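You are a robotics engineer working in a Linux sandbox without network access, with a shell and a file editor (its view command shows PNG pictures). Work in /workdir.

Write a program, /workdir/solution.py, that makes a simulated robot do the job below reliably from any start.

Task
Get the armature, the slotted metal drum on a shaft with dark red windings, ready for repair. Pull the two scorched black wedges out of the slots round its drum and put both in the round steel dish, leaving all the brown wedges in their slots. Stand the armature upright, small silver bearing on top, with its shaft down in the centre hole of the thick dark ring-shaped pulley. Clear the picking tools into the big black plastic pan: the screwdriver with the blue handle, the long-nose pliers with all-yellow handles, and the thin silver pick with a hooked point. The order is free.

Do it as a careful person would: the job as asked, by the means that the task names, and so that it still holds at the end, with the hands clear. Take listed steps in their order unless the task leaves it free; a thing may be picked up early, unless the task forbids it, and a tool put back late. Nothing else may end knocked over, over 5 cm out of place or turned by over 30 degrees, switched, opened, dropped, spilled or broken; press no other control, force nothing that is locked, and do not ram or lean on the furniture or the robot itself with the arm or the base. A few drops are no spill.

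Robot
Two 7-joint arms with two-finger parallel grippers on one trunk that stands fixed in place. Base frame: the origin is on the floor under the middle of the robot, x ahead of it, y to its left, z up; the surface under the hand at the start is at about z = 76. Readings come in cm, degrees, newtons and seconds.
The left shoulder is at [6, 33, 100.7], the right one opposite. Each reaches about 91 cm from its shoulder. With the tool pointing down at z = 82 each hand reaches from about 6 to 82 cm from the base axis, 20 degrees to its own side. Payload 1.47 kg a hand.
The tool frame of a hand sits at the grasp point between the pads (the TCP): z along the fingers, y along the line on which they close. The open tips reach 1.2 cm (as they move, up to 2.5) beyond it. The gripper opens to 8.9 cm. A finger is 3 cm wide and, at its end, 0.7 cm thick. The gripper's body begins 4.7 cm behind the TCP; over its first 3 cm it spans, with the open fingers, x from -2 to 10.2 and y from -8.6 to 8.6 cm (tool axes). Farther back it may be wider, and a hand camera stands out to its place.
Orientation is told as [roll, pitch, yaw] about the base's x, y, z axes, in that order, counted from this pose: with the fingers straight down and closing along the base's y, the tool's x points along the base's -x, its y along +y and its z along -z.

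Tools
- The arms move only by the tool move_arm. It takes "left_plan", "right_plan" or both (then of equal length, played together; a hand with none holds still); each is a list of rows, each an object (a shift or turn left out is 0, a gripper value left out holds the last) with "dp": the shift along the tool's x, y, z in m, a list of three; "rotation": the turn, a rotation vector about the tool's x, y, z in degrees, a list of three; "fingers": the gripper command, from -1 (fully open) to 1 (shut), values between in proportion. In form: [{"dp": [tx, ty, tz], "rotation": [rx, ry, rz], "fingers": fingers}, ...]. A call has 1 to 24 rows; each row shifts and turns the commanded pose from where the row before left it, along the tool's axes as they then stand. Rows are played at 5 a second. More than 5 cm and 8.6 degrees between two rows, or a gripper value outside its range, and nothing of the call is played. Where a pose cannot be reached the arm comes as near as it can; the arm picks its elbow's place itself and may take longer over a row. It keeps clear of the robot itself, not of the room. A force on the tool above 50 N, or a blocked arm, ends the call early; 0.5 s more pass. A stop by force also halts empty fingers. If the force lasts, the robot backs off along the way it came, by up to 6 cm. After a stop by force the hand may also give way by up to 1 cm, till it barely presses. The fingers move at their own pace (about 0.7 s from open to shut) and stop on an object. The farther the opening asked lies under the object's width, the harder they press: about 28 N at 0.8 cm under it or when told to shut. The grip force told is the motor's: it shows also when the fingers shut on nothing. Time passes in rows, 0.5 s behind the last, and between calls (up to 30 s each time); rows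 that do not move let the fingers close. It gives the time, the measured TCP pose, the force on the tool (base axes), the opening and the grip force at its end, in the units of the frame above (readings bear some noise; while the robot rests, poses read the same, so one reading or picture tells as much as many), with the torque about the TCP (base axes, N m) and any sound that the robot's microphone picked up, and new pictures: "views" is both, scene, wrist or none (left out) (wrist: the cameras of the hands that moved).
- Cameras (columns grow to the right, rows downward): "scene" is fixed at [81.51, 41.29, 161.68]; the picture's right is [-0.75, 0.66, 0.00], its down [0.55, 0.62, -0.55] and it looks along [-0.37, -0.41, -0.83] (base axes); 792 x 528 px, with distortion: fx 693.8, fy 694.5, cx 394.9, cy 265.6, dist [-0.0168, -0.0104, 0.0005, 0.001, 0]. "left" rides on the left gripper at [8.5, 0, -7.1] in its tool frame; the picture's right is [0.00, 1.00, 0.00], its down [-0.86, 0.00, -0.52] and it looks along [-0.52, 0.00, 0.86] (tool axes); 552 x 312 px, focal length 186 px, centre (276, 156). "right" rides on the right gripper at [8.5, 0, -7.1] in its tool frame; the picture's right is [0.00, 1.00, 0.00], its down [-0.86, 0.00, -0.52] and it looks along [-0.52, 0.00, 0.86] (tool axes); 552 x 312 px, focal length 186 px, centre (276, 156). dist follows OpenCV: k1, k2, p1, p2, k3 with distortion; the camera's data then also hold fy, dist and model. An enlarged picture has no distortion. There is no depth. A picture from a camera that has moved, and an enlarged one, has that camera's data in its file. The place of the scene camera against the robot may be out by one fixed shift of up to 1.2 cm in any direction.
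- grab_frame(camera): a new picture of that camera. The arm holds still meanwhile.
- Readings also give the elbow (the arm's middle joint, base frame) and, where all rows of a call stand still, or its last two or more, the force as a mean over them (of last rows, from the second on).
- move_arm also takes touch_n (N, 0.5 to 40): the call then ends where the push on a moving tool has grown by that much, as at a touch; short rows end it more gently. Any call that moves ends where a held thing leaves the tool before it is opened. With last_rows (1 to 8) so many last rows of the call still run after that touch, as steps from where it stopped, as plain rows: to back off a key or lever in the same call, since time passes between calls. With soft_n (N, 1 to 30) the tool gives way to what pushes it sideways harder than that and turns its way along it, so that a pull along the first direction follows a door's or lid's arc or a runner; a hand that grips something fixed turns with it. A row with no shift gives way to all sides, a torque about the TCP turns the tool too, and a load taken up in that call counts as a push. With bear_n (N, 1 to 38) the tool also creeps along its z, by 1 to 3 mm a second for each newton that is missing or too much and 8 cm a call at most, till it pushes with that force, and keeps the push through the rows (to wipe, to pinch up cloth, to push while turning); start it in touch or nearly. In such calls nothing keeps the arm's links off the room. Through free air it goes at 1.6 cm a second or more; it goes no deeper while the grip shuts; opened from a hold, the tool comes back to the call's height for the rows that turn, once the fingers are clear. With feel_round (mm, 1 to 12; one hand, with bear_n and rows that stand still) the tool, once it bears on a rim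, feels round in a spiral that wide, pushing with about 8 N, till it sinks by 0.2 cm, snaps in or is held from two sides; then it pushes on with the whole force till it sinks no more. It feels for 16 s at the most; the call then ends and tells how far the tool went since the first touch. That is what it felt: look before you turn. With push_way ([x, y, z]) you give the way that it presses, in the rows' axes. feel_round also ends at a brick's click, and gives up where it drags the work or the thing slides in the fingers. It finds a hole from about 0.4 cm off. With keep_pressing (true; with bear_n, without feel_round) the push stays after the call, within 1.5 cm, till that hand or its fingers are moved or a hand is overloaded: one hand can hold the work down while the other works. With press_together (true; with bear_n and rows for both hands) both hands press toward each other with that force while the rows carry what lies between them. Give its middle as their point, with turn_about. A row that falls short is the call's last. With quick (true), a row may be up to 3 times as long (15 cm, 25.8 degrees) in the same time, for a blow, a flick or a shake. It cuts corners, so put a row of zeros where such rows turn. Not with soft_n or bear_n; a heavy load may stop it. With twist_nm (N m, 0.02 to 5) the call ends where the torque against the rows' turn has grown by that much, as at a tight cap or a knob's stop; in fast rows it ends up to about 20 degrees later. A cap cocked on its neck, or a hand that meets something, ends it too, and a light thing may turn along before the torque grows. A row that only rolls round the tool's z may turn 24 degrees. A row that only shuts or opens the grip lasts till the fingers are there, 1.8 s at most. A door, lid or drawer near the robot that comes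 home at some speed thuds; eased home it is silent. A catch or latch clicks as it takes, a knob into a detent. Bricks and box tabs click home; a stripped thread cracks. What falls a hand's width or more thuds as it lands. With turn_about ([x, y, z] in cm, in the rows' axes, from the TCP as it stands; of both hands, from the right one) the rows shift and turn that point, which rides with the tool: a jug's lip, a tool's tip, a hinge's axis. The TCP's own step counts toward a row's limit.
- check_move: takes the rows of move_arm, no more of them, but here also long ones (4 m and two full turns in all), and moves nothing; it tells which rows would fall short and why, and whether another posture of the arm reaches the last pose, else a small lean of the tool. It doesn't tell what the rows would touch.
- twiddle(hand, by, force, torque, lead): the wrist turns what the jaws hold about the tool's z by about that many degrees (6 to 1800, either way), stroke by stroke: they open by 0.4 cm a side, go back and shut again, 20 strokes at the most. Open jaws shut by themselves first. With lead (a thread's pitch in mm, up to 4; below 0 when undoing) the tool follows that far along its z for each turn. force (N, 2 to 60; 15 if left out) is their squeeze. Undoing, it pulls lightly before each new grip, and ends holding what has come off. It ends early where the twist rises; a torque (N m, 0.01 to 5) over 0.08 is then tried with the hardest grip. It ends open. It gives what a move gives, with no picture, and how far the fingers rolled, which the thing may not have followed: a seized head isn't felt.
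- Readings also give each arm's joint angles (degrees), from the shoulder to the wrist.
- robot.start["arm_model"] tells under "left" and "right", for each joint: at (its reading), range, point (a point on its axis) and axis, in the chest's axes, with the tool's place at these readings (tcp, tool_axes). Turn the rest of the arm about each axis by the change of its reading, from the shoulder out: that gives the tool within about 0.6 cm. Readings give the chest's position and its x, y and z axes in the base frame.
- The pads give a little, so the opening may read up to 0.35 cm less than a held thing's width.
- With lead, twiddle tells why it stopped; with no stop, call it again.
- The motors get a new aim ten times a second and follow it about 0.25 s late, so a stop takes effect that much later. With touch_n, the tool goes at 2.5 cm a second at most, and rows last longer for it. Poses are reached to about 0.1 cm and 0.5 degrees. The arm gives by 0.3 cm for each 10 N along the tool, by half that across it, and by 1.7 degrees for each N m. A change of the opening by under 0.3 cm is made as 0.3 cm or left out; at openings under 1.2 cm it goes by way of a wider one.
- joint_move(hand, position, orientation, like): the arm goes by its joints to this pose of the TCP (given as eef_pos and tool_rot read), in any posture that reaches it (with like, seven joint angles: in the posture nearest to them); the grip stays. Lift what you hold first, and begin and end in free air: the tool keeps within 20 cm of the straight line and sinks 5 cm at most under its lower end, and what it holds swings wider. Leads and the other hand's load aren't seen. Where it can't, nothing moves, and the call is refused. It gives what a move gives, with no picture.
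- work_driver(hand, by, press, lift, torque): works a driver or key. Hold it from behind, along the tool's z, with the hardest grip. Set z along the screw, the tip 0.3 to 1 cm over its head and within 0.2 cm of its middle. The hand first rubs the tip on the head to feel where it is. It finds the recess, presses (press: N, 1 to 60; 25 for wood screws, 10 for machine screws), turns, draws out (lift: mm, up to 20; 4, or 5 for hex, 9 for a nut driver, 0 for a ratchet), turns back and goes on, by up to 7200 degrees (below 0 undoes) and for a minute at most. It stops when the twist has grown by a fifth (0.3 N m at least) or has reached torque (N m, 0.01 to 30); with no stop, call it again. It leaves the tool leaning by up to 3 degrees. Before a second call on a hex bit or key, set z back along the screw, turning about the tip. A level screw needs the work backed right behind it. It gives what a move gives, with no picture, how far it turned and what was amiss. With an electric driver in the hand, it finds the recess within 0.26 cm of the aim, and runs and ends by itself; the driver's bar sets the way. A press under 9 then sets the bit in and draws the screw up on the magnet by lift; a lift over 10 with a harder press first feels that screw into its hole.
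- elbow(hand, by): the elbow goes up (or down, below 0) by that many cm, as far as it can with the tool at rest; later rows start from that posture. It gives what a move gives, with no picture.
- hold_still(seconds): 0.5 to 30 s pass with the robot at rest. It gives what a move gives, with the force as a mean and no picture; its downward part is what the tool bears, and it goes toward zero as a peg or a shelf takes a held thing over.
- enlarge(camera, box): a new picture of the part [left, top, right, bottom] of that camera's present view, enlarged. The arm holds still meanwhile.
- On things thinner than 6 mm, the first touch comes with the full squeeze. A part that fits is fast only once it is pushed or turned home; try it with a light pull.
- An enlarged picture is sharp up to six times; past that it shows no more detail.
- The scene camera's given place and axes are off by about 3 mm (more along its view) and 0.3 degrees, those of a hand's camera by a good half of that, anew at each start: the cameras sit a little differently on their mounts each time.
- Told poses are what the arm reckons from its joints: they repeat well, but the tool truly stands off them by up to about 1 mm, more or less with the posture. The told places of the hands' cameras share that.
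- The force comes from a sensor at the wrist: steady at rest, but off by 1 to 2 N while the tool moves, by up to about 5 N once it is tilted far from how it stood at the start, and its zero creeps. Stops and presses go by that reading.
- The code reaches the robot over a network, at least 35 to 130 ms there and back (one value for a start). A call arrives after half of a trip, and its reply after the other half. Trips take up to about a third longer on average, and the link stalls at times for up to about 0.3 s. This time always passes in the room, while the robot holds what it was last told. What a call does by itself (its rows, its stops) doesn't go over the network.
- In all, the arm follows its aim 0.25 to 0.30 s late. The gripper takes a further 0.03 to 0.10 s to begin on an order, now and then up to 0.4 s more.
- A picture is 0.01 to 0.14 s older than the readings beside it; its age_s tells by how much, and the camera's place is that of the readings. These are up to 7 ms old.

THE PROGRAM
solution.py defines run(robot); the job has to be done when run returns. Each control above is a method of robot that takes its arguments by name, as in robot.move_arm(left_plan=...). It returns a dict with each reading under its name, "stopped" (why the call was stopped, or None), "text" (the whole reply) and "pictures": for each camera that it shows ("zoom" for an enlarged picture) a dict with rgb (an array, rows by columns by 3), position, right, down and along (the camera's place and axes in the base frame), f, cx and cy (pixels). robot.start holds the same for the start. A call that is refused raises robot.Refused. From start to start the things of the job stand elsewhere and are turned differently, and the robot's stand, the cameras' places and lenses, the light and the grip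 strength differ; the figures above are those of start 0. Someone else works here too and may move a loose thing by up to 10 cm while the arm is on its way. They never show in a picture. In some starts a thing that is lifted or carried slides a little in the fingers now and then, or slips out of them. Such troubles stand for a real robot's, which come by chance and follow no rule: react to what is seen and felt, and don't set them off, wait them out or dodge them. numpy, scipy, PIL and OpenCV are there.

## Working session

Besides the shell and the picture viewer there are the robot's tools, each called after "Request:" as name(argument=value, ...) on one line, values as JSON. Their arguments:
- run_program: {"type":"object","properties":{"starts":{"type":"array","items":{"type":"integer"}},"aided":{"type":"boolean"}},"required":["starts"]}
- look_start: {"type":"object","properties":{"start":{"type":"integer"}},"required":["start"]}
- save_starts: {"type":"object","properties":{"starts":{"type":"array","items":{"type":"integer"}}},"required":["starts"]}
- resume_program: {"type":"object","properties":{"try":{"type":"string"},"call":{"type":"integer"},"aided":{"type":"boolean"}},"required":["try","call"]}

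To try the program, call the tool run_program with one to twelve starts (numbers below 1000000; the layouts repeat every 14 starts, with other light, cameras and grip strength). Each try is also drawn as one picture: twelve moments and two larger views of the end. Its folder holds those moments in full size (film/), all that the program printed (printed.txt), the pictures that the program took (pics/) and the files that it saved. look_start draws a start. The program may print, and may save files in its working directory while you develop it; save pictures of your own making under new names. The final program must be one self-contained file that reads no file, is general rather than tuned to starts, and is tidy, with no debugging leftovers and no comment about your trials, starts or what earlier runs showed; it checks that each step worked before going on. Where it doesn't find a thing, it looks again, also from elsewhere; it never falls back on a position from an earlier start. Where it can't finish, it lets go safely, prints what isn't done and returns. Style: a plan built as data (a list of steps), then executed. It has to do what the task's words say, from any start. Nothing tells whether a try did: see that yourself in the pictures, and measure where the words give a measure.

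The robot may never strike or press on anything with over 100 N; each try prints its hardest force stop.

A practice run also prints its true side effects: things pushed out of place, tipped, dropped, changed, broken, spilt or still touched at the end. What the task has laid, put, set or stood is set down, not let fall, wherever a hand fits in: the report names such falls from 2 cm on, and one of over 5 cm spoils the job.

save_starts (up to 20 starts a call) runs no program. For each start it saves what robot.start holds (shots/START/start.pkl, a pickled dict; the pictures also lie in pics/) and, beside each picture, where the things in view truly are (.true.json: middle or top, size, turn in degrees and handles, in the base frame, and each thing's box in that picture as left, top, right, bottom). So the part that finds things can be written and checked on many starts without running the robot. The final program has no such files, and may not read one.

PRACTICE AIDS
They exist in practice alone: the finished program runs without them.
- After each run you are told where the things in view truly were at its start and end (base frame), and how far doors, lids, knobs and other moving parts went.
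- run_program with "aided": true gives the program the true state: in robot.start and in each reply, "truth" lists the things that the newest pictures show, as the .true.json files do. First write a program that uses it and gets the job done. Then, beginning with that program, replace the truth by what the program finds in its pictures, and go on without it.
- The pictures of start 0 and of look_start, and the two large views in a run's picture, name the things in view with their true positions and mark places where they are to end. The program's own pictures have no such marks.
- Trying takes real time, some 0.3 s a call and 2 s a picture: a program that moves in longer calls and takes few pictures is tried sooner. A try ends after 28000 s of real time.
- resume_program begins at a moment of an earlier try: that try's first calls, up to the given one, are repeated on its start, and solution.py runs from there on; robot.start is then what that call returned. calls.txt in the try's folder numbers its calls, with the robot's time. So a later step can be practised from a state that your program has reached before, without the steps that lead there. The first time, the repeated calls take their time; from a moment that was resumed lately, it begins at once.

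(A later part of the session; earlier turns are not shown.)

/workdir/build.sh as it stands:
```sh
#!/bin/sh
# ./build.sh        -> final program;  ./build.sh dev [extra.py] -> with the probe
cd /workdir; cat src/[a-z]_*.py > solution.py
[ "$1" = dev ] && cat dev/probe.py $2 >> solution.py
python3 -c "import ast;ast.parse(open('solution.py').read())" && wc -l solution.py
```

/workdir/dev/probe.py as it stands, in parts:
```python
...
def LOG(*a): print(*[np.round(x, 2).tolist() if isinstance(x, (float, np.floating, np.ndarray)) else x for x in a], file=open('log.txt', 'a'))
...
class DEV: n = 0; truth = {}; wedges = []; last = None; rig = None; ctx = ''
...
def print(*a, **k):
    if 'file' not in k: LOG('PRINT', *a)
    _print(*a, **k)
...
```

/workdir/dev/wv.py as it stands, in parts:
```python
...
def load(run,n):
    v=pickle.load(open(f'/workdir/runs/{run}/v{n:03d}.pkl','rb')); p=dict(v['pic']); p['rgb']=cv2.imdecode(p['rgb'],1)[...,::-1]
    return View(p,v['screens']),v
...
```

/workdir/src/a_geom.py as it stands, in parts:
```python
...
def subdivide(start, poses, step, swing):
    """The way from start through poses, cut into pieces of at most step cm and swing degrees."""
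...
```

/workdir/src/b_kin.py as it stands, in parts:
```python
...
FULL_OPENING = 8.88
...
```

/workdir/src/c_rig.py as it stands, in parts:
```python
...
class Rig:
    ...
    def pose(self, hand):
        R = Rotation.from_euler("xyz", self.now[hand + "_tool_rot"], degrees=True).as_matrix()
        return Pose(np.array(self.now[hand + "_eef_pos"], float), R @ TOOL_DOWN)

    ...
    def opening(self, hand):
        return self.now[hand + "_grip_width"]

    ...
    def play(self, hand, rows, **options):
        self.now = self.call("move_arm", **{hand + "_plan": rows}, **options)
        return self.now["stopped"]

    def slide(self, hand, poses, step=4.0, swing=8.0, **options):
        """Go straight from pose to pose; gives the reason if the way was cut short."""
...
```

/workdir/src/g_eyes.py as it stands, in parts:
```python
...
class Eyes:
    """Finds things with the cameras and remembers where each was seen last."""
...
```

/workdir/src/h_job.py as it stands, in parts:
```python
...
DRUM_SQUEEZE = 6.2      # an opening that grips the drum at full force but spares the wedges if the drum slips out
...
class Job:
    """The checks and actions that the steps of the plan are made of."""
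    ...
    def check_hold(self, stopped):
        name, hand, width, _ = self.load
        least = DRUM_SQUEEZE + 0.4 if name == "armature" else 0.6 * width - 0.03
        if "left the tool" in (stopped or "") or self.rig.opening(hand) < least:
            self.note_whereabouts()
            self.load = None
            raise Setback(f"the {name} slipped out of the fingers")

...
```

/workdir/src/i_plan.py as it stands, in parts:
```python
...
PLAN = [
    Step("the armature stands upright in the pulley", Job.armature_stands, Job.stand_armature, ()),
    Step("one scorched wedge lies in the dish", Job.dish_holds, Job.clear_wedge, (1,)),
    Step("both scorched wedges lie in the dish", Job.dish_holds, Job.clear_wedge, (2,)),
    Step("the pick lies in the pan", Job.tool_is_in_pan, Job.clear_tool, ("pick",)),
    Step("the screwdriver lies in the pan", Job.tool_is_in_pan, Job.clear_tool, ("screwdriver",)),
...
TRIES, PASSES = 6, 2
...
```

View /tmp/ends052.png

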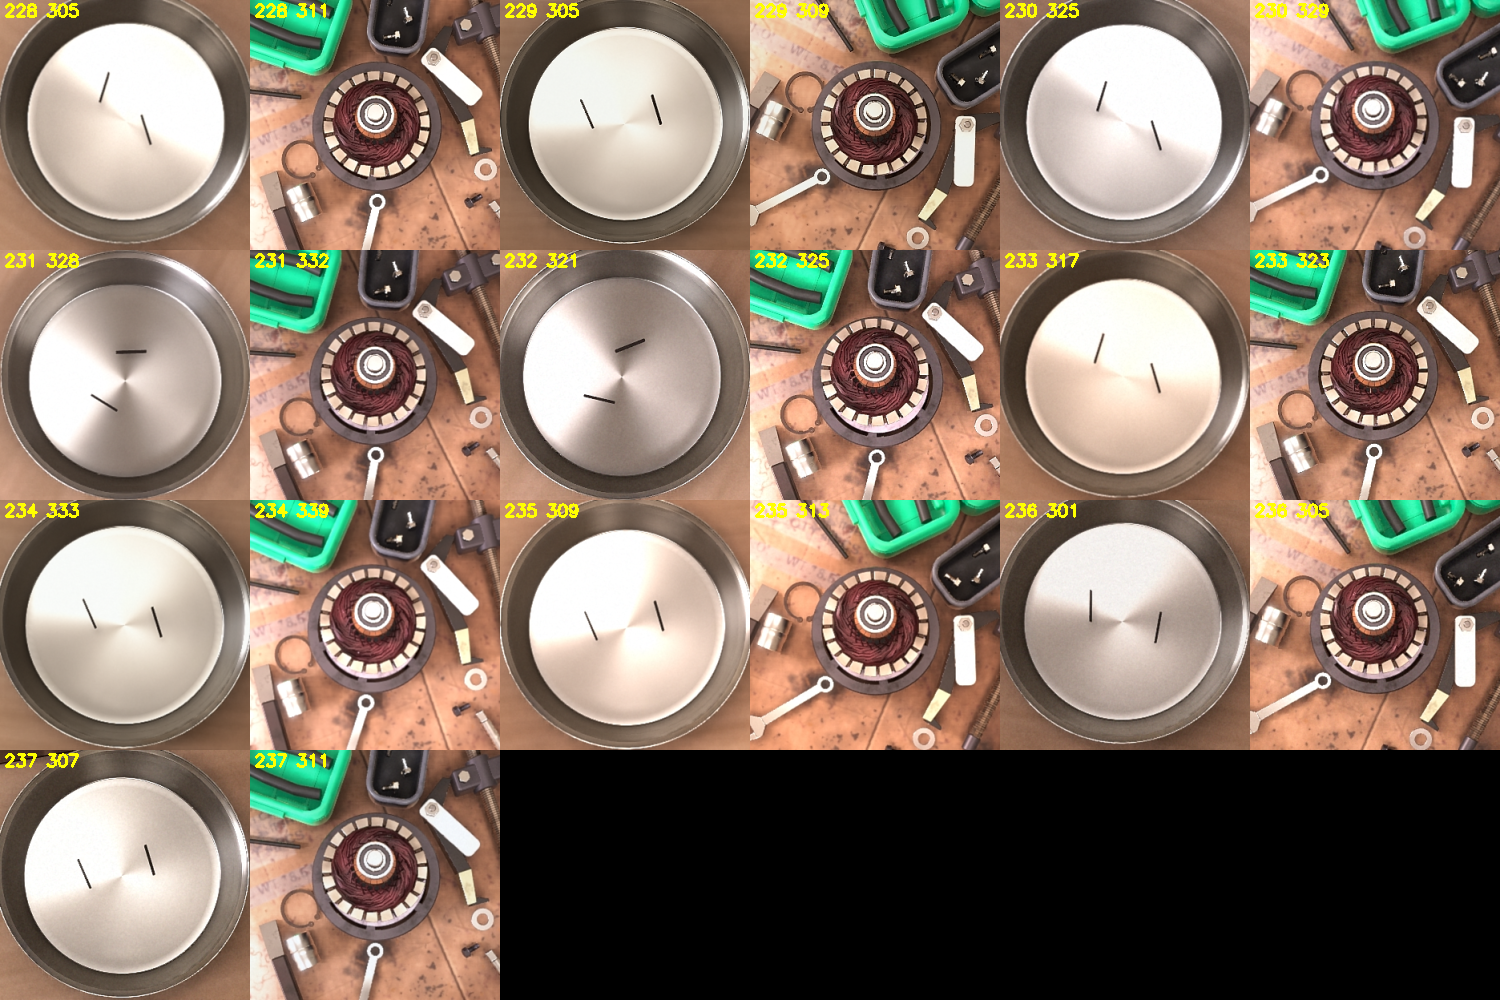

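View /tmp/b.png

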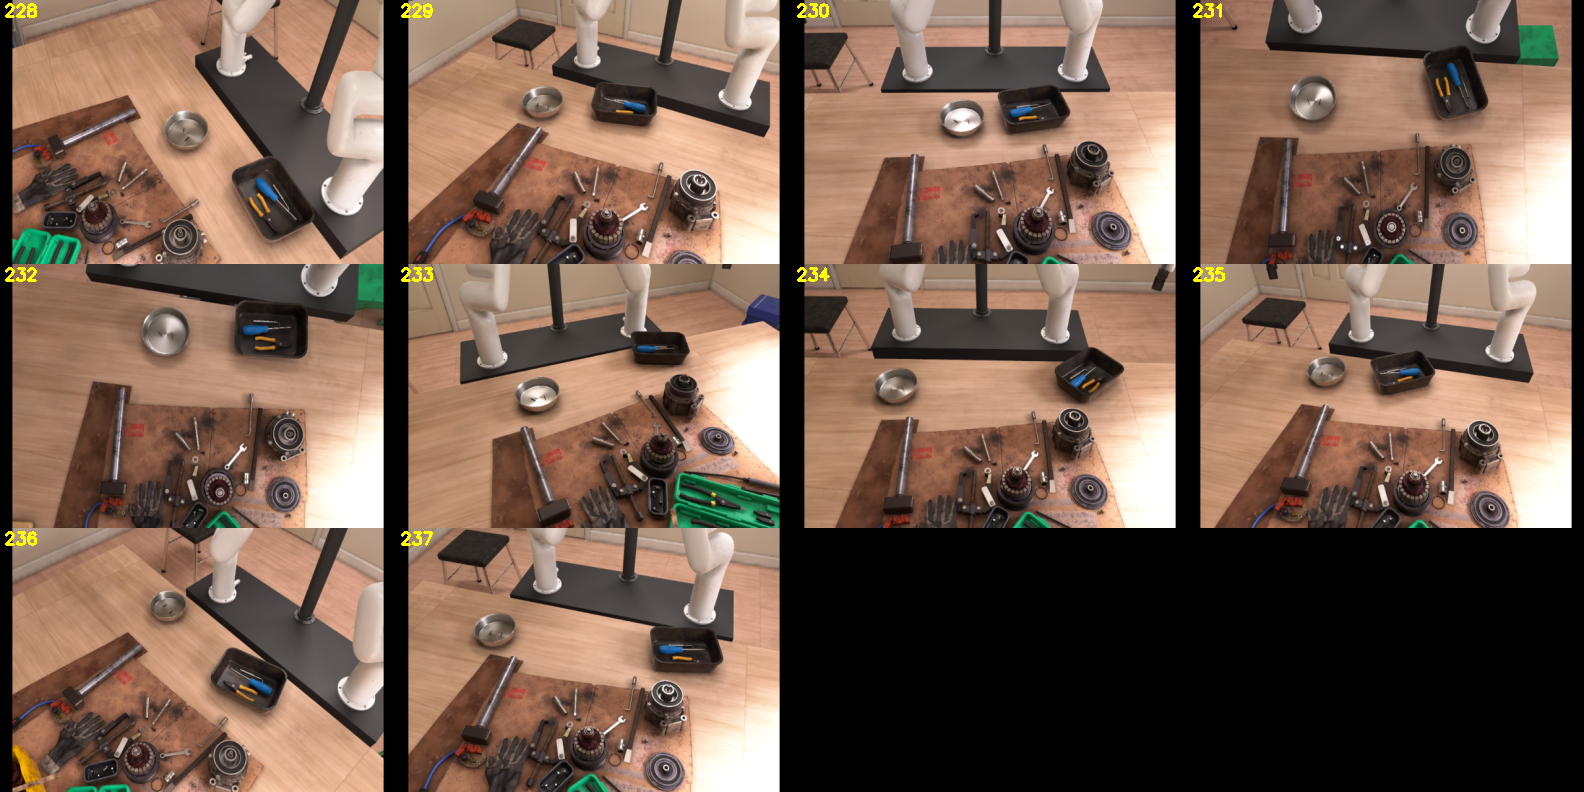

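```bash
cd /workdir; sed -n 38,62p runs/052_start230/calls.txt | awk '{printf "%s:%s:%s ", $1,$2,substr($4,1,5)}'; echo; grep -l "slid in the fingers" runs/*/printed.txt; cat > dev/x_state.py <<'EOF'

def run(robot):
    s = robot.start
    print({k: s[k] for k in s if any(w in k for w in ('grip_width', 'finger_force', 'ft_force', 'eef_pos'))})
    r = robot.grab_frame(camera='left')
    print([(t['name'], t.get('centre'), t.get('yaw'), t.get('tilt')) for t in r.get('truth', []) if 'armat' in t['name']])
EOF
cat src/[a-z]_*.py dev/x_state.py > solution.py
```

```text
38:56.5:joint 39:58.1:move_ 40:58.2:enlar 41:62.1:joint 42:63.0:move_ 43:68.4:move_ 44:68.5:enlar 45:69.8:move_ 46:70.9:hold_ 47:75.3:move_ 48:76.8:move_ 49:78.2:move_ 50:79.3:hold_ 51:80.1:move_ 52:81.2:move_ 53:82.4:move_ 54:84.0:move_ 55:85.3:move_ 56:87.8:joint 57:88.7:move_ 58:88.8:enlar 59:91.2:joint 60:92.0:move_ 61:92.1:enlar 62:92.3:enlar 
runs/014_start21/printed.txt
runs/015_start59/printed.txt
runs/016_start39/printed.txt
runs/020_start85/printed.txt
runs/052_start230/printed.txt
```

Request:
resume_program(try="052_start230", call=50, aided=true)

```text
start 230: the program ran to its end; ended at 79 s after 1 calls; force stops 0; side effects: armature is still touched; picture: runs/053_start230/film.png
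truly, at the start (base frame, cm): scorched slot wedge middle [64.1, 5.1, 83.7], turned -132.0 degrees; steel parts dish middle [36.8, -12.0, 78.1], turned 7.0 degrees; scorched slot wedge middle [61.6, 7.0, 83.3], turned -132.0 degrees; armature middle [62.7, 5.2, 80.2], turned -132.0 degrees; pulley bore top [75.2, 8.1, 76.8], turned -90.0 degrees; screwdriver middle [67.0, -15.1, 77.8], turned 17.0 degrees; drain pan middle [33.5, 12.3, 78.9], turned -80.0 degrees; long nose pliers middle [69.5, -19.1, 77.0], turned 14.0 degrees; hook pick middle [59.7, 11.9, 76.9], turned -32.0 degrees; compressor shaft middle [57.6, 25.4, 87.8], turned to -0.0 degrees (shut 0.0, open 360.0); socket wrench middle [53.4, 15.0, 76.8], turned 4.0 degrees; armature bearing middle [60.4, 2.6, 82.9], turned to -0.0 degrees (shut 0.0, open 360.0); compressor middle [58.0, 26.1, 82.0], turned -90.0 degrees; extension bar middle [61.4, -0.6, 77.0], turned -164.0 degrees; slot wedge middle [65.4, 5.2, 82.4], turned -132.0 degrees; deep socket middle [64.2, -4.5, 77.3], turned -129.0 degrees
truly, at the end (base frame, cm): scorched slot wedge middle [64.6, 5.1, 83.6], turned -134.0 degrees; steel parts dish middle [36.8, -12.0, 78.1], turned 7.0 degrees; scorched slot wedge middle [62.1, 7.0, 83.3], turned -134.0 degrees; armature middle [63.2, 5.3, 80.2], turned -134.0 degrees; pulley bore top [75.2, 8.1, 76.8], turned -90.0 degrees; screwdriver middle [67.0, -15.1, 77.8], turned 17.0 degrees; drain pan middle [33.5, 12.3, 78.9], turned -80.0 degrees; long nose pliers middle [69.5, -19.1, 77.0], turned 14.0 degrees; hook pick middle [59.7, 11.9, 76.9], turned -32.0 degrees; slot wedge middle [65.9, 5.2, 82.3], turned -134.0 degrees; armature bearing middle [60.8, 2.6, 82.9], turned to -1.1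 degrees (shut 0.0, open 360.0); screw middle [66.6, 2.1, 76.8], turned -80.0 degrees; extension bar middle [61.4, -0.6, 77.0], turned -164.0 degrees; thrust washer middle [68.8, 0.2, 76.6], turned -90.0 degrees; 8 mm spanner middle [66.1, 12.4, 76.7], turned 147.0 degrees; wire scrap middle [54.5, 3.4, 76.6], turned -82.0 degrees
truly, parts that move: compressor shaft turns from 0 (shut) to 360 (open) degrees: -0 at the start, -0 to -0 on the way, -0 at the end; armature bearing turns from 0 (shut) to 360 (open) degrees: -0 at the start, -1.1 to -0 on the way, -1.1 at the end; long nose pliers handle turns from 0 (shut) to 32 (open) degrees: 0 at the start, 0 to 0 on the way, 0 at the end; puller tip slides from -50 (shut) to 20 (open) mm: -0 at the start, -0 to -0 on the way, -0 at the end; puller right jaw turns from -8 (shut) to 30 (open) degrees: -0 at the start, -0 to -0 on the way, -0 at the end; pulley bearing turns from 0 (shut) to 360 (open) degrees: -0 at the start, -0 to -0 on the way, -0 at the end
{'left_eef_pos': [62.85, 4.88, 81.51], 'left_ft_force': [0.3, -2.0, 2.4], 'left_grip_width': 7.59, 'left_finger_force': 27.7, 'right_eef_pos': [22.05, -62.0, 107.04], 'right_ft_force': [-0.3, 0.2, 0.1], 'right_grip_width': 8.88, 'right_finger_force': 0.1}
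[('armature', [63.2, 5.3, 80.2], -134.0, 53), ('armature bearing', [60.8, 2.6, 82.9], None, None)]
```

```bash
cd /workdir; cat > dev/x_fall.py <<'EOF'

# ===== DEV: let the armature fall on purpose; always count from all sides
BUDGET = dict(armature=2)
_carry = Job.carry
def carry(self, poses, step=2.5):
    if not hasattr(self, 'rng'): self.rng = np.random.default_rng(int(abs(self.rig.robot.start['pictures']['scene']['position'][0]) * 1000))
    name, hand = self.load.name, self.load.hand
    pieces = subdivide(self.rig.pose(hand), poses, step, 8.0)
    second = len(poses) == 2
    if BUDGET.get(name, 0) > 0 and len(pieces) > 3 and self.tried[-1][0] == 'armature' and (second or self.rng.random() < 0.6):
        BUDGET[name] -= 1; k = self.rng.integers(1, len(pieces))
        if not self.rig.slide(hand, pieces[:k], step=step + .1, swing=8.1):
            LOG('DROP', name, k, 'of', len(pieces), 'at', self.rig.pose(hand).p)
            f = lambda w: {'fingers': float(1 - 2 * w / FULL_OPENING)}
            self.rig.play(hand, [f(8.1), f(8.1), f(DRUM_SQUEEZE), f(DRUM_SQUEEZE)])
            LOG('  after', self.rig.opening(hand), [l for l in self.rig.now['text'].splitlines() if l.startswith('heard')])
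        self.check_hold('left the tool')
    _carry(self, poses, step)
Job.carry = carry
_wd = Eyes.wedges_in_dish
Eyes.wedges_in_dish = lambda self, expected: _wd(self, 3)
PLAN[3:] = []; TRIES = 9; PASSES = 1
EOF
./build.sh dev dev/x_fall.py
```

```text
2003 solution.py
```

Request:
run_program(starts=[131,132,133,134,135,136], aided=true)

```text
start 131: the program ran to its end; ended at 523 s after 346 calls; force stops 0; side effects: none; picture: runs/054_start131/film.png
truly, at the start (base frame, cm): scorched slot wedge middle [69.1, 5.2, 83.7], turned -132.0 degrees; steel parts dish middle [45.3, -31.9, 78.1], turned -3.0 degrees; scorched slot wedge middle [66.6, 7.0, 83.3], turned -132.0 degrees; armature middle [67.7, 5.2, 80.2], turned -132.0 degrees; pulley bore top [80.2, 8.1, 76.8], turned -90.0 degrees; screwdriver middle [72.0, -15.1, 77.8], turned 17.0 degrees; drain pan middle [34.1, -4.2, 78.9], turned -75.0 degrees; long nose pliers middle [74.5, -19.1, 77.0], turned 14.0 degrees; hook pick middle [64.7, 11.9, 76.9], turned -32.0 degrees; compressor shaft middle [62.6, 25.4, 87.8], turned to -0.0 degrees (shut 0.0, open 360.0); socket wrench middle [58.4, 15.0, 76.8], turned 4.0 degrees; armature bearing middle [65.4, 2.6, 82.9], turned to -0.0 degrees (shut 0.0, open 360.0); slot wedge middle [68.3, 7.5, 82.8], turned -132.0 degrees; wire scrap middle [59.5, 3.4, 76.6], turned -82.0 degrees; slot wedge middle [69.2, 6.8, 82.9], turned -132.0 degrees; compressor middle [63.0, 26.1, 82.0], turned -90.0 degrees
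truly, at the end (base frame, cm): scorched slot wedge middle [45.8, -34.0, 77.6], turned 108.0 degrees; steel parts dish middle [45.3, -31.9, 78.1], turned -3.0 degrees; scorched slot wedge middle [45.9, -29.6, 77.6], turned -65.0 degrees; armature middle [80.4, 8.5, 82.3], turned 13.0 degrees; screwdriver middle [72.0, -15.1, 77.8], turned 17.0 degrees; drain pan middle [34.1, -4.2, 78.9], turned -75.0 degrees; long nose pliers middle [74.5, -19.1, 77.0], turned 14.0 degrees; hook pick middle [64.7, 11.9, 76.9], turned -32.0 degrees
truly, parts that move: compressor shaft turns from 0 (shut) to 360 (open) degrees: -0 at the start, -0 to -0 on the way, -0 at the end; armature bearing turns from 0 (shut) to 360 (open) degrees: -0 at the start, -0 to 9.6 on the way, 8.3 at the end; long nose pliers handle turns from 0 (shut) to 32 (open) degrees: 0 at the start, 0 to 0 on the way, 0 at the end; puller tip slides from -50 (shut) to 20 (open) mm: -0 at the start, -0 to -0 on the way, -0 at the end; puller right jaw turns from -8 (shut) to 30 (open) degrees: -0 at the start, -0 to -0 on the way, -0 at the end; pulley bearing turns from 0 (shut) to 360 (open) degrees: -0 at the start, -0 to -0 on the way, -0 at the end; puller left jaw turns from -8 (shut) to 30 (open) degrees: -0 at the start, -0 to -0 on the way, -0 at the end
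Setback on the way to 'the armature stands upright in the pulley': the armature slipped out of the fingers.
Setback on the way to 'the armature stands upright in the pulley': the armature slipped out of the fingers.
The job is done.

start 132: the program ran to its end; ended at 393 s after 237 calls; force stops 0; side effects: none; picture: runs/054_start132/film.png
truly, at the start (base frame, cm): scorched slot wedge middle [64.1, 5.1, 83.7], turned -132.0 degrees; steel parts dish middle [36.8, -12.0, 78.1], turned 7.0 degrees; scorched slot wedge middle [61.6, 7.0, 83.3], turned -132.0 degrees; armature middle [62.7, 5.2, 80.2], turned -132.0 degrees; pulley bore top [75.2, 8.1, 76.8], turned -90.0 degrees; screwdriver middle [67.0, -15.1, 77.8], turned 17.0 degrees; drain pan middle [33.5, 12.3, 78.9], turned -80.0 degrees; long nose pliers middle [69.5, -19.1, 77.0], turned 14.0 degrees; hook pick middle [59.7, 11.9, 76.9], turned -32.0 degrees; compressor shaft middle [57.6, 25.4, 87.8], turned to -0.0 degrees (shut 0.0, open 360.0); armature bearing middle [60.4, 2.6, 82.9], turned to -0.0 degrees (shut 0.0, open 360.0); wire scrap middle [54.5, 3.4, 76.6], turned -82.0 degrees; deep socket middle [64.2, -4.5, 77.3], turned -129.0 degrees; extension bar middle [61.4, -0.6, 77.0], turned -164.0 degrees; long nose pliers handle middle [68.2, -17.8, 77.0], turned to 0.0 degrees (shut 0.0, open 32.0); slot wedge middle [64.2, 6.8, 82.9], turned -132.0 degrees
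truly, at the end (base frame, cm): scorched slot wedge middle [37.2, -9.9, 77.6], turned 107.0 degrees; steel parts dish middle [36.8, -12.0, 78.1], turned 7.0 degrees; scorched slot wedge middle [37.2, -13.8, 77.6], turned -39.0 degrees; armature middle [75.0, 8.0, 82.3], turned 29.0 degrees; screwdriver middle [67.0, -15.1, 77.8], turned 17.0 degrees; drain pan middle [33.5, 12.3, 78.9], turned -80.0 degrees; long nose pliers middle [69.5, -19.1, 77.0], turned 14.0 degrees; hook pick middle [59.7, 11.9, 76.9], turned -32.0 degrees
truly, parts that move: compressor shaft turns from 0 (shut) to 360 (open) degrees: -0 at the start, -0 to -0 on the way, -0 at the end; armature bearing turns from 0 (shut) to 360 (open) degrees: -0 at the start, -0.2 to 4.7 on the way, 3.2 at the end; long nose pliers handle turns from 0 (shut) to 32 (open) degrees: 0 at the start, 0 to 0 on the way, 0 at the end; puller tip slides from -50 (shut) to 20 (open) mm: -0 at the start, -0 to -0 on the way, -0 at the end; puller right jaw turns from -8 (shut) to 30 (open) degrees: -0 at the start, -0 to -0 on the way, -0 at the end; pulley bearing turns from 0 (shut) to 360 (open) degrees: -0 at the start, -0 to -0 on the way, -0 at the end
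Setback on the way to 'the armature stands upright in the pulley': the armature slipped out of the fingers.
Setback on the way to 'the armature stands upright in the pulley': the armature slipped out of the fingers.
The job is done.

start 133: the program ran to its end; ended at 941 s after 771 calls; force stops 1, the hardest at 50 N; side effects: wedge was dropped, not set down; scorched slot wedge was let fall 8 cm into its place; picture: runs/054_start133/film.png
truly, at the start (base frame, cm): scorched slot wedge middle [64.1, 0.1, 83.7], turned -132.0 degrees; steel parts dish middle [38.5, -24.5, 78.1], turned -83.0 degrees; scorched slot wedge middle [61.6, 2.0, 83.3], turned -132.0 degrees; armature middle [62.7, 0.2, 80.2], turned -132.0 degrees; pulley bore top [75.2, 3.1, 76.8], turned -90.0 degrees; screwdriver middle [67.0, -20.1, 77.8], turned 17.0 degrees; drain pan middle [30.8, 20.9, 78.9], turned -163.0 degrees; long nose pliers middle [69.5, -24.1, 77.0], turned 14.0 degrees; hook pick middle [59.7, 6.9, 76.9], turned -32.0 degrees; compressor shaft middle [57.6, 20.4, 87.8], turned to -0.0 degrees (shut 0.0, open 360.0); compressor middle [58.0, 21.1, 82.0], turned -90.0 degrees; socket wrench middle [53.4, 10.0, 76.8], turned 4.0 degrees; cold chisel middle [62.9, 13.3, 77.0], turned 1.0 degrees; armature bearing middle [60.4, -2.4, 82.9], turned to -0.0 degrees (shut 0.0, open 360.0); slot wedge middle [64.2, 1.8, 82.9], turned -132.0 degrees; wire scrap middle [54.5, -1.6, 76.6], turned -82.0 degrees
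truly, at the end (base frame, cm): steel parts dish middle [38.5, -24.5, 78.1], turned -83.0 degrees; scorched slot wedge middle [67.1, 5.1, 76.7], turned 21.0 degrees; armature middle [74.9, 1.7, 82.3], turned 111.0 degrees; screwdriver middle [67.0, -20.1, 77.8], turned 17.0 degrees; drain pan middle [30.8, 20.9, 78.9], turned -163.0 degrees; long nose pliers middle [69.5, -24.1, 77.0], turned 14.0 degrees; hook pick middle [59.7, 6.9, 76.9], turned -32.0 degrees
truly, parts that move: compressor shaft turns from 0 (shut) to 360 (open) degrees: -0 at the start, -0 to -0 on the way, 0 at the end; armature bearing turns from 0 (shut) to 360 (open) degrees: -0 at the start, -3.1 to 11.6 on the way, 9.1 at the end; long nose pliers handle turns from 0 (shut) to 32 (open) degrees: 0 at the start, 0 to 0 on the way, 0 at the end; puller tip slides from -50 (shut) to 20 (open) mm: -0 at the start, -0 to -0 on the way, -0 at the end; puller right jaw turns from -8 (shut) to 30 (open) degrees: -0 at the start, -0 to -0 on the way, -0 at the end; pulley bearing turns from 0 (shut) to 360 (open) degrees: -0 at the start, -0 to 11.8 on the way, 11.8 at the end; puller left jaw turns from -8 (shut) to 30 (open) degrees: -0 at the start, -0 to -0 on the way, -0 at the end; puller screw turns from 0 (shut) to 360 (open) degrees: -0 at the start, -0 to -0 on the way, -0 at the end
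Setback on the way to 'the armature stands upright in the pulley': the armature slipped out of the fingers.
Setback on the way to 'the armature stands upright in the pulley': the armature slipped out of the fingers.
Setback on the way to 'one scorched wedge lies in the dish': the carry fell short: stopped in row 11 (right hand): the force on the tool passed its limit at 50 N (the readings are from after the stop) (hand on the other arm); the commanded pose is now the measured one.
Setback on the way to 'one scorched wedge lies in the dish': the hand met something on its way.
Setback on the way to 'one scorched wedge lies in the dish': the hand met something on its way.
Setback on the way to 'one scorched wedge lies in the dish': the hand met something on its way.
Setback on the way to 'one scorched wedge lies in the dish': the hand met something on its way.
Setback on the way to 'one scorched wedge lies in the dish': the hand met something on its way.
Setback on the way to 'one scorched wedge lies in the dish': the hand met something on its way.
Setback on the way to 'one scorched wedge lies in the dish': the hand met something on its way.
Setback on the way to 'both scorched wedges lie in the dish': the hand met something on its way.
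Setback on the way to 'both scorched wedges lie in the dish': the hand met something on its way.
Setback on the way to 'both scorched wedges lie in the dish': the hand met something on its way.
Lost on the way to 'both scorched wedges lie in the dish': a wedge is nowhere to be seen.
Setback on the way to 'both scorched wedges lie in the dish': the hand met something on its way.
Lost on the way to 'both scorched wedges lie in the dish': a wedge is nowhere to be seen.
Not done: one scorched wedge lies in the dish; both scorched wedges lie in the dish.

start 134: the program ran to its end; ended at 421 s after 246 calls; force stops 0; side effects: none; picture: runs/054_start134/film.png
truly, at the start (base frame, cm): scorched slot wedge middle [64.1, 5.1, 83.7], turned -132.0 degrees; steel parts dish middle [33.1, -14.8, 78.1], turned 59.0 degrees; scorched slot wedge middle [61.6, 7.0, 83.3], turned -132.0 degrees; armature middle [62.7, 5.2, 80.2], turned -132.0 degrees; pulley bore top [75.2, 8.1, 76.8], turned -90.0 degrees; screwdriver middle [67.0, -15.1, 77.8], turned 17.0 degrees; drain pan middle [27.7, 17.6, 78.9], turned -84.0 degrees; long nose pliers middle [69.5, -19.1, 77.0], turned 14.0 degrees; hook pick middle [59.7, 11.9, 76.9], turned -32.0 degrees; armature bearing middle [60.4, 2.6, 82.9], turned to -0.0 degrees (shut 0.0, open 360.0); compressor shaft middle [57.6, 25.4, 87.8], turned to -0.0 degrees (shut 0.0, open 360.0); deep socket middle [64.2, -4.5, 77.3], turned -129.0 degrees; extension bar middle [61.4, -0.6, 77.0], turned -164.0 degrees; long nose pliers handle middle [68.2, -17.8, 77.0], turned to 0.0 degrees (shut 0.0, open 32.0); slot wedge middle [64.2, 6.8, 82.9], turned -132.0 degrees; slot wedge middle [65.4, 5.2, 82.4],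 turned -132.0 degrees
truly, at the end (base frame, cm): scorched slot wedge middle [33.7, -12.6, 77.6], turned 106.0 degrees; steel parts dish middle [33.1, -14.8, 78.1], turned 59.0 degrees; scorched slot wedge middle [33.5, -16.7, 77.6], turned -40.0 degrees; armature middle [75.4, 8.3, 82.3], turned 33.0 degrees; screwdriver middle [67.0, -15.1, 77.8], turned 17.0 degrees; drain pan middle [27.7, 17.6, 78.9], turned -84.0 degrees; long nose pliers middle [69.5, -19.1, 77.0], turned 14.0 degrees; hook pick middle [59.7, 11.9, 76.9], turned -32.0 degrees
truly, parts that move: armature bearing turns from 0 (shut) to 360 (open) degrees: -0 at the start, -4.4 to 0.8 on the way, -4.2 at the end; compressor shaft turns from 0 (shut) to 360 (open) degrees: -0 at the start, -0 to -0 on the way, -0 at the end; long nose pliers handle turns from 0 (shut) to 32 (open) degrees: 0 at the start, 0 to 0 on the way, 0 at the end; puller tip slides from -50 (shut) to 20 (open) mm: -0 at the start, -0 to -0 on the way, -0 at the end; puller right jaw turns from -8 (shut) to 30 (open) degrees: -0 at the start, -0 to -0 on the way, -0 at the end; pulley bearing turns from 0 (shut) to 360 (open) degrees: -0 at the start, -0 to -0 on the way, -0 at the end
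Setback on the way to 'the armature stands upright in the pulley': the armature slipped out of the fingers.
Setback on the way to 'the armature stands upright in the pulley': the armature slipped out of the fingers.
The job is done.

start 135: the program ran to its end; ended at 605 s after 386 calls; force stops 0; side effects: none; picture: runs/054_start135/film.png
truly, at the start (base frame, cm): scorched slot wedge middle [64.1, 5.1, 83.7], turned -132.0 degrees; steel parts dish middle [38.9, -19.1, 78.1], turned -174.0 degrees; scorched slot wedge middle [61.6, 7.0, 83.3], turned -132.0 degrees; armature middle [62.7, 5.2, 80.2], turned -132.0 degrees; pulley bore top [75.2, 8.1, 76.8], turned -90.0 degrees; screwdriver middle [67.0, -15.1, 77.8], turned 17.0 degrees; drain pan middle [29.0, 33.1, 78.9], turned -111.0 degrees; long nose pliers middle [69.5, -19.1, 77.0], turned 14.0 degrees; hook pick middle [59.7, 11.9, 76.9], turned -32.0 degrees; compressor shaft middle [57.6, 25.4, 87.8], turned to -0.0 degrees (shut 0.0, open 360.0); armature bearing middle [60.4, 2.6, 82.9], turned to -0.0 degrees (shut 0.0, open 360.0); deep socket middle [64.2, -4.5, 77.3], turned -129.0 degrees; extension bar middle [61.4, -0.6, 77.0], turned -164.0 degrees; socket wrench middle [53.4, 15.0, 76.8], turned 4.0 degrees; long nose pliers handle middle [68.2, -17.8, 77.0], turned to 0.0 degrees (shut 0.0, open 32.0); compressor middle [58.0, 26.1, 82.0], turned -90.0 degrees
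truly, at the end (base frame, cm): scorched slot wedge middle [39.1, -21.4, 77.5], turned 0.0 degrees; steel parts dish middle [38.9, -19.1, 78.1], turned -174.0 degrees; scorched slot wedge middle [39.0, -16.7, 77.6], turned -45.0 degrees; armature middle [75.2, 8.4, 82.3], turned 60.0 degrees; screwdriver middle [67.0, -15.1, 77.8], turned 17.0 degrees; drain pan middle [29.0, 33.1, 78.9], turned -111.0 degrees; long nose pliers middle [69.5, -19.1, 77.0], turned 14.0 degrees; hook pick middle [59.7, 11.9, 76.9], turned -32.0 degrees
truly, parts that move: compressor shaft turns from 0 (shut) to 360 (open) degrees: -0 at the start, -0 to -0 on the way, -0 at the end; armature bearing turns from 0 (shut) to 360 (open) degrees: -0 at the start, -63.9 to -0 on the way, -63.8 at the end; long nose pliers handle turns from 0 (shut) to 32 (open) degrees: 0 at the start, 0 to 0 on the way, 0 at the end; puller tip slides from -50 (shut) to 20 (open) mm: -0 at the start, -0 to -0 on the way, -0 at the end; puller right jaw turns from -8 (shut) to 30 (open) degrees: -0 at the start, -0 to -0 on the way, 0 at the end; puller screw turns from 0 (shut) to 360 (open) degrees: -0 at the start, -0 to -0 on the way, 0 at the end; pulley bearing turns from 0 (shut) to 360 (open) degrees: -0 at the start, -0 to -0 on the way, -0 at the end; puller left jaw turns from -8 (shut) to 30 (open) degrees: -1.3 at the start, -1.3 to -1.3 on the way, -1.3 at the end
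Setback on the way to 'the armature stands upright in the pulley': the armature slipped out of the fingers.
Setback on the way to 'the armature stands upright in the pulley': the armature slipped out of the fingers.
Setback on the way to 'one scorched wedge lies in the dish': the wedge slipped out of the fingers.
Setback on the way to 'one scorched wedge lies in the dish': the fingers closed to 0.00 cm, not on something 0.3 cm wide.
Setback on the way to 'one scorched wedge lies in the dish': the wedge slipped out of the fingers.
Setback on the way to 'one scorched wedge lies in the dish': the fingers closed to 0.00 cm, not on something 0.3 cm wide.
The job is done.

start 136: the program ran to its end; ended at 553 s after 367 calls; force stops 0; side effects: none; picture: runs/054_start136/film.png
truly, at the start (base frame, cm): scorched slot wedge middle [69.1, 10.1, 83.7], turned -132.0 degrees; steel parts dish middle [43.1, -28.2, 78.1], turned -20.0 degrees; scorched slot wedge middle [66.6, 12.0, 83.3], turned -132.0 degrees; armature middle [67.7, 10.2, 80.2], turned -132.0 degrees; pulley bore top [80.2, 13.1, 76.8], turned -90.0 degrees; screwdriver middle [72.0, -10.1, 77.8], turned 17.0 degrees; drain pan middle [36.2, 40.8, 78.9], turned -50.0 degrees; long nose pliers middle [74.5, -14.1, 77.0], turned 14.0 degrees; hook pick middle [64.7, 16.9, 76.9], turned -32.0 degrees; armature bearing middle [65.4, 7.6, 82.9], turned to -0.0 degrees (shut 0.0, open 360.0); compressor shaft middle [62.6, 30.4, 87.8], turned to -0.0 degrees (shut 0.0, open 360.0); long nose pliers handle middle [73.2, -12.8, 77.0], turned to 0.0 degrees (shut 0.0, open 32.0); deep socket middle [69.2, 0.5, 77.3], turned -129.0 degrees; extension bar middle [66.4, 4.4, 77.0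], turned -164.0 degrees; socket wrench middle [58.4, 20.0, 76.8], turned 4.0 degrees; slot wedge middle [69.2, 11.8, 82.9], turned -132.0 degrees
truly, at the end (base frame, cm): scorched slot wedge middle [43.7, -30.5, 77.6], turned 114.0 degrees; steel parts dish middle [43.1, -28.2, 78.1], turned -20.0 degrees; scorched slot wedge middle [43.5, -25.8, 77.6], turned -59.0 degrees; armature middle [80.3, 13.5, 82.3], turned -15.0 degrees; screwdriver middle [72.0, -10.1, 77.8], turned 17.0 degrees; drain pan middle [36.2, 40.8, 78.9], turned -50.0 degrees; long nose pliers middle [74.5, -14.1, 77.0], turned 14.0 degrees; hook pick middle [53.2, 8.6, 76.4], turned -84.0 degrees
truly, parts that move: armature bearing turns from 0 (shut) to 360 (open) degrees: -0 at the start, -0.9 to 102.6 on the way, 102.2 at the end; compressor shaft turns from 0 (shut) to 360 (open) degrees: -0 at the start, -0 to -0 on the way, -0 at the end; long nose pliers handle turns from 0 (shut) to 32 (open) degrees: 0 at the start, 0 to 0 on the way, 0 at the end; puller tip slides from -50 (shut) to 20 (open) mm: -0 at the start, -0 to -0 on the way, -0 at the end; puller right jaw turns from -8 (shut) to 30 (open) degrees: -0 at the start, -0 to -0 on the way, -0 at the end; pulley bearing turns from 0 (shut) to 360 (open) degrees: -0 at the start, -0 to -0 on the way, -0 at the end; puller left jaw turns from -8 (shut) to 30 (open) degrees: -0 at the start, -0 to -0 on the way, -0 at the end; puller screw turns from 0 (shut) to 360 (open) degrees: -0 at the start, -0 to -0 on the way, -0 at the end
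Setback on the way to 'the armature stands upright in the pulley': the armature slipped out of the fingers.
Setback on the way to 'the armature stands upright in the pulley': the armature slipped out of the fingers.
The job is done.
```

```bash
cd /workdir; for s in 131 132 133 134 135 136; do echo "== $s"; grep -E "DROP|after" runs/054_start$s/log.txt | cut -c1-110; grep "count" runs/054_start$s/log.txt | awk '{printf "%s", $4}'; echo; done; grep -vE "^  v[0-9]+ (dish|pulley|armature|wedges count)|^TRI|FOUND" runs/054_start133/log.txt | cut -c1-190 | sed -n 18,85p
```

```text
== 131
DROP armature 3 of 6 at [73.12, 7.58, 87.68]
  after 6.24 []
DROP armature 22 of 40 at [53.6, -4.77, 83.25]
  after 6.21 []
11112222
== 132
DROP armature 3 of 4 at [62.64, 5.2, 80.77]
  after 7.64 []
DROP armature 1 of 4 at [63.09, 5.23, 80.13]
  after 7.53 []
11112222
== 133
DROP armature 3 of 6 at [67.97, 1.78, 87.55]
  after 6.23 []
DROP armature 15 of 29 at [63.42, -1.15, 83.28]
  after 6.23 []
PRINT Setback on the way to 'one scorched wedge lies in the dish': the carry fell short: stopped in row 11 (ri
00000000000000000000000000000000000011111111111111111111
== 134
DROP armature 20 of 33 at [63.41, 5.16, 83.22]
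  after 6.67 []
DROP armature 3 of 15 at [62.76, 5.59, 83.28]
  after 6.29 []
11112222
== 135
DROP armature 2 of 6 at [65.47, 6.04, 87.49]
  after 6.24 []
DROP armature 1 of 6 at [62.98, 7.82, 87.84]
  after 6.21 []
000000000000000011112222
== 136
DROP armature 3 of 4 at [67.68, 9.7, 80.86]
  after 7.59 []
DROP armature 5 of 6 at [77.82, 12.9, 87.65]
  after 7.63 []
11112222
  signs -27:0.05 -8:0.06 10:0.00 26:0.17 43:0.27 true [152, -154]
ROUTE armature right (0, 45, True, 0, 142) t 146
  rest [-0.3, 0.2, -0.4]
  clasp right 7.51 N 23.8
  rest [0.0, 0.1, -4.9]
DROP armature 15 of 29 at [63.42, -1.15, 83.28]
  STOP stopped in row 4 (right hand): the held thing left the tool; the commanded pose is now the
  after 6.23 []
PRINT Setback on the way to 'the armature stands upright in the pulley': the armature slipped out of the fingers.
   ~ armature [63.8, -1.0, 80.2] 60.0 -> [62.9, -1.5, 80.2] 168.0 53
  signs -44:0.30 -26:0.03 -10:0.01 7:0.03 29:0.03 46:0.11 true [171, -134]
ROUTE armature left (0, 53, True, 0, 64) t 188
  rest [-0.2, 0.3, 0.8]
  clasp left 7.51 N 24.1
  rest [-0.6, 0.2, -4.4]
   ~ armature [62.9, -1.5, 80.2] 168.0 -> [63.9, -0.9, 85.0] -134.0 3
  lower armature high by -0.27
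   ~ armature [63.9, -0.9, 85.0] -134.0 -> [75.1, 3.1, 82.3] -134.0 0
  signs -34:0.09 -17:0.03 0:0.04 20:0.15 37:0.42 true [145, -159]
  signs -41:0.23 -24:0.07 -2:0.05 14:0.05 32:0.13 47:0.26 true [-167, -111]
  signs -47:0.25 -31:0.08 -14:0.00 4:0.03 24:0.22 42:0.25 true [-120, -65]
  signs -40:0.21 -23:0.85 -3:0.01 13:0.03 31:0.10 47:0.39 true [-75, -20]
SURVEY 0
ROUTE pull left (45, 9) t 286
  clasp right 2.29 N 23.9
  signs -34:0.28 -19:0.25 0:0.86 17:0.07 36:0.12 true [-55, -2]
  feel left 0.8 z 85.23
  clasp left 0.17 N 20.3
  STOP stopped in row 11 (right hand): the force on the tool passed its limit at 50 N (the readin
PRINT Setback on the way to 'one scorched wedge lies in the dish': the carry fell short: stopped in row 11 (right hand): the force on the tool passed its limit at 50 N (the readings are from
  feel left 9.71 z 87.21
   ~ armature [75.0, 3.0, 82.3] -135.0 -> [74.9, 1.5, 82.3] -136.0 0
   ~ pulley bore [75.4, 3.2, 76.8] -91.0 -> [75.3, 2.6, 76.8] -90.0 None
  v56 wedges true [[78.0, 3.0, 83.7], [67.1, 5.1, 76.7]]
  v57 wedges true [[78.0, 3.0, 83.7], [67.1, 5.1, 76.7]]
  v58 wedges true [[78.0, 3.0, 83.7], [67.1, 5.1, 76.7]]
  v59 wedges true [[78.0, 3.0, 83.7], [67.1, 5.1, 76.7]]
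  v60 wedges true [[78.0, 3.0, 83.7], [67.1, 5.1, 76.7]]
  v61 wedges true [[78.0, 3.0, 83.7], [67.1, 5.1, 76.7]]
  v62 wedges true [[78.0, 3.0, 83.7], [67.1, 5.1, 76.7]]
  v63 wedges true [[78.0, 3.0, 83.7], [67.1, 5.1, 76.7]]
  v64 wedges true [[78.0, 3.0, 83.7], [67.1, 5.1, 76.7]]
  v65 wedges true [[78.0, 3.0, 83.7], [67.1, 5.1, 76.7]]
  v66 wedges true [[78.0, 3.0, 83.7], [67.1, 5.1, 76.7]]
  v67 wedges true [[78.0, 3.0, 83.7], [67.1, 5.1, 76.7]]
  v68 wedges true [[78.0, 3.0, 83.7], [67.1, 5.1, 76.7]]
  v69 wedges true [[78.0, 3.0, 83.7], [67.1, 5.1, 76.7]]
  v70 wedges (0.79, [61.4, 18.7]) (0.68, [52.9, 17.7]) true [[78.0, 3.0, 83.7], [67.1, 5.1, 76.7]]
  v71 wedges (0.84, [61.3, 18.8]) true [[78.0, 3.0, 83.7], [67.1, 5.1, 76.7]]
ROUTE wedge left (0, 180, 10, -11) t 361
  feel left 1.94 z 87.16
PRINT Setback on the way to 'one scorched wedge lies in the dish': the hand met something on its way.
  v77 wedges true [[78.0, 3.0, 83.7], [67.1, 5.1, 76.7]]
  v78 wedges true [[78.0, 3.0, 83.7], [67.1, 5.1, 76.7]]
  v79 wedges true [[78.0, 3.0, 83.7], [67.1, 5.1, 76.7]]
  v80 wedges true [[78.0, 3.0, 83.7], [67.1, 5.1, 76.7]]
  v81 wedges true [[78.0, 3.0, 83.7], [67.1, 5.1, 76.7]]
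  v82 wedges true [[78.0, 3.0, 83.7], [67.1, 5.1, 76.7]]
  v83 wedges true [[78.0, 3.0, 83.7], [67.1, 5.1, 76.7]]
  v84 wedges true [[78.0, 3.0, 83.7], [67.1, 5.1, 76.7]]
  v85 wedges true [[78.0, 3.0, 83.7], [67.1, 5.1, 76.7]]
  v86 wedges true [[78.0, 3.0, 83.7], [67.1, 5.1, 76.7]]
  v87 wedges true [[78.0, 3.0, 83.7], [67.1, 5.1, 76.7]]
  v88 wedges true [[78.0, 3.0, 83.7], [67.1, 5.1, 76.7]]
  v89 wedges true [[78.0, 3.0, 83.7], [67.1, 5.1, 76.7]]
  v90 wedges true [[78.0, 3.0, 83.7], [67.1, 5.1, 76.7]]
  v91 wedges true [[78.0, 3.0, 83.7], [67.1, 5.1, 76.7]]
  signs -36:0.13 -18:0.07 0:0.00 15:0.01 35:0.38 true [144]
```

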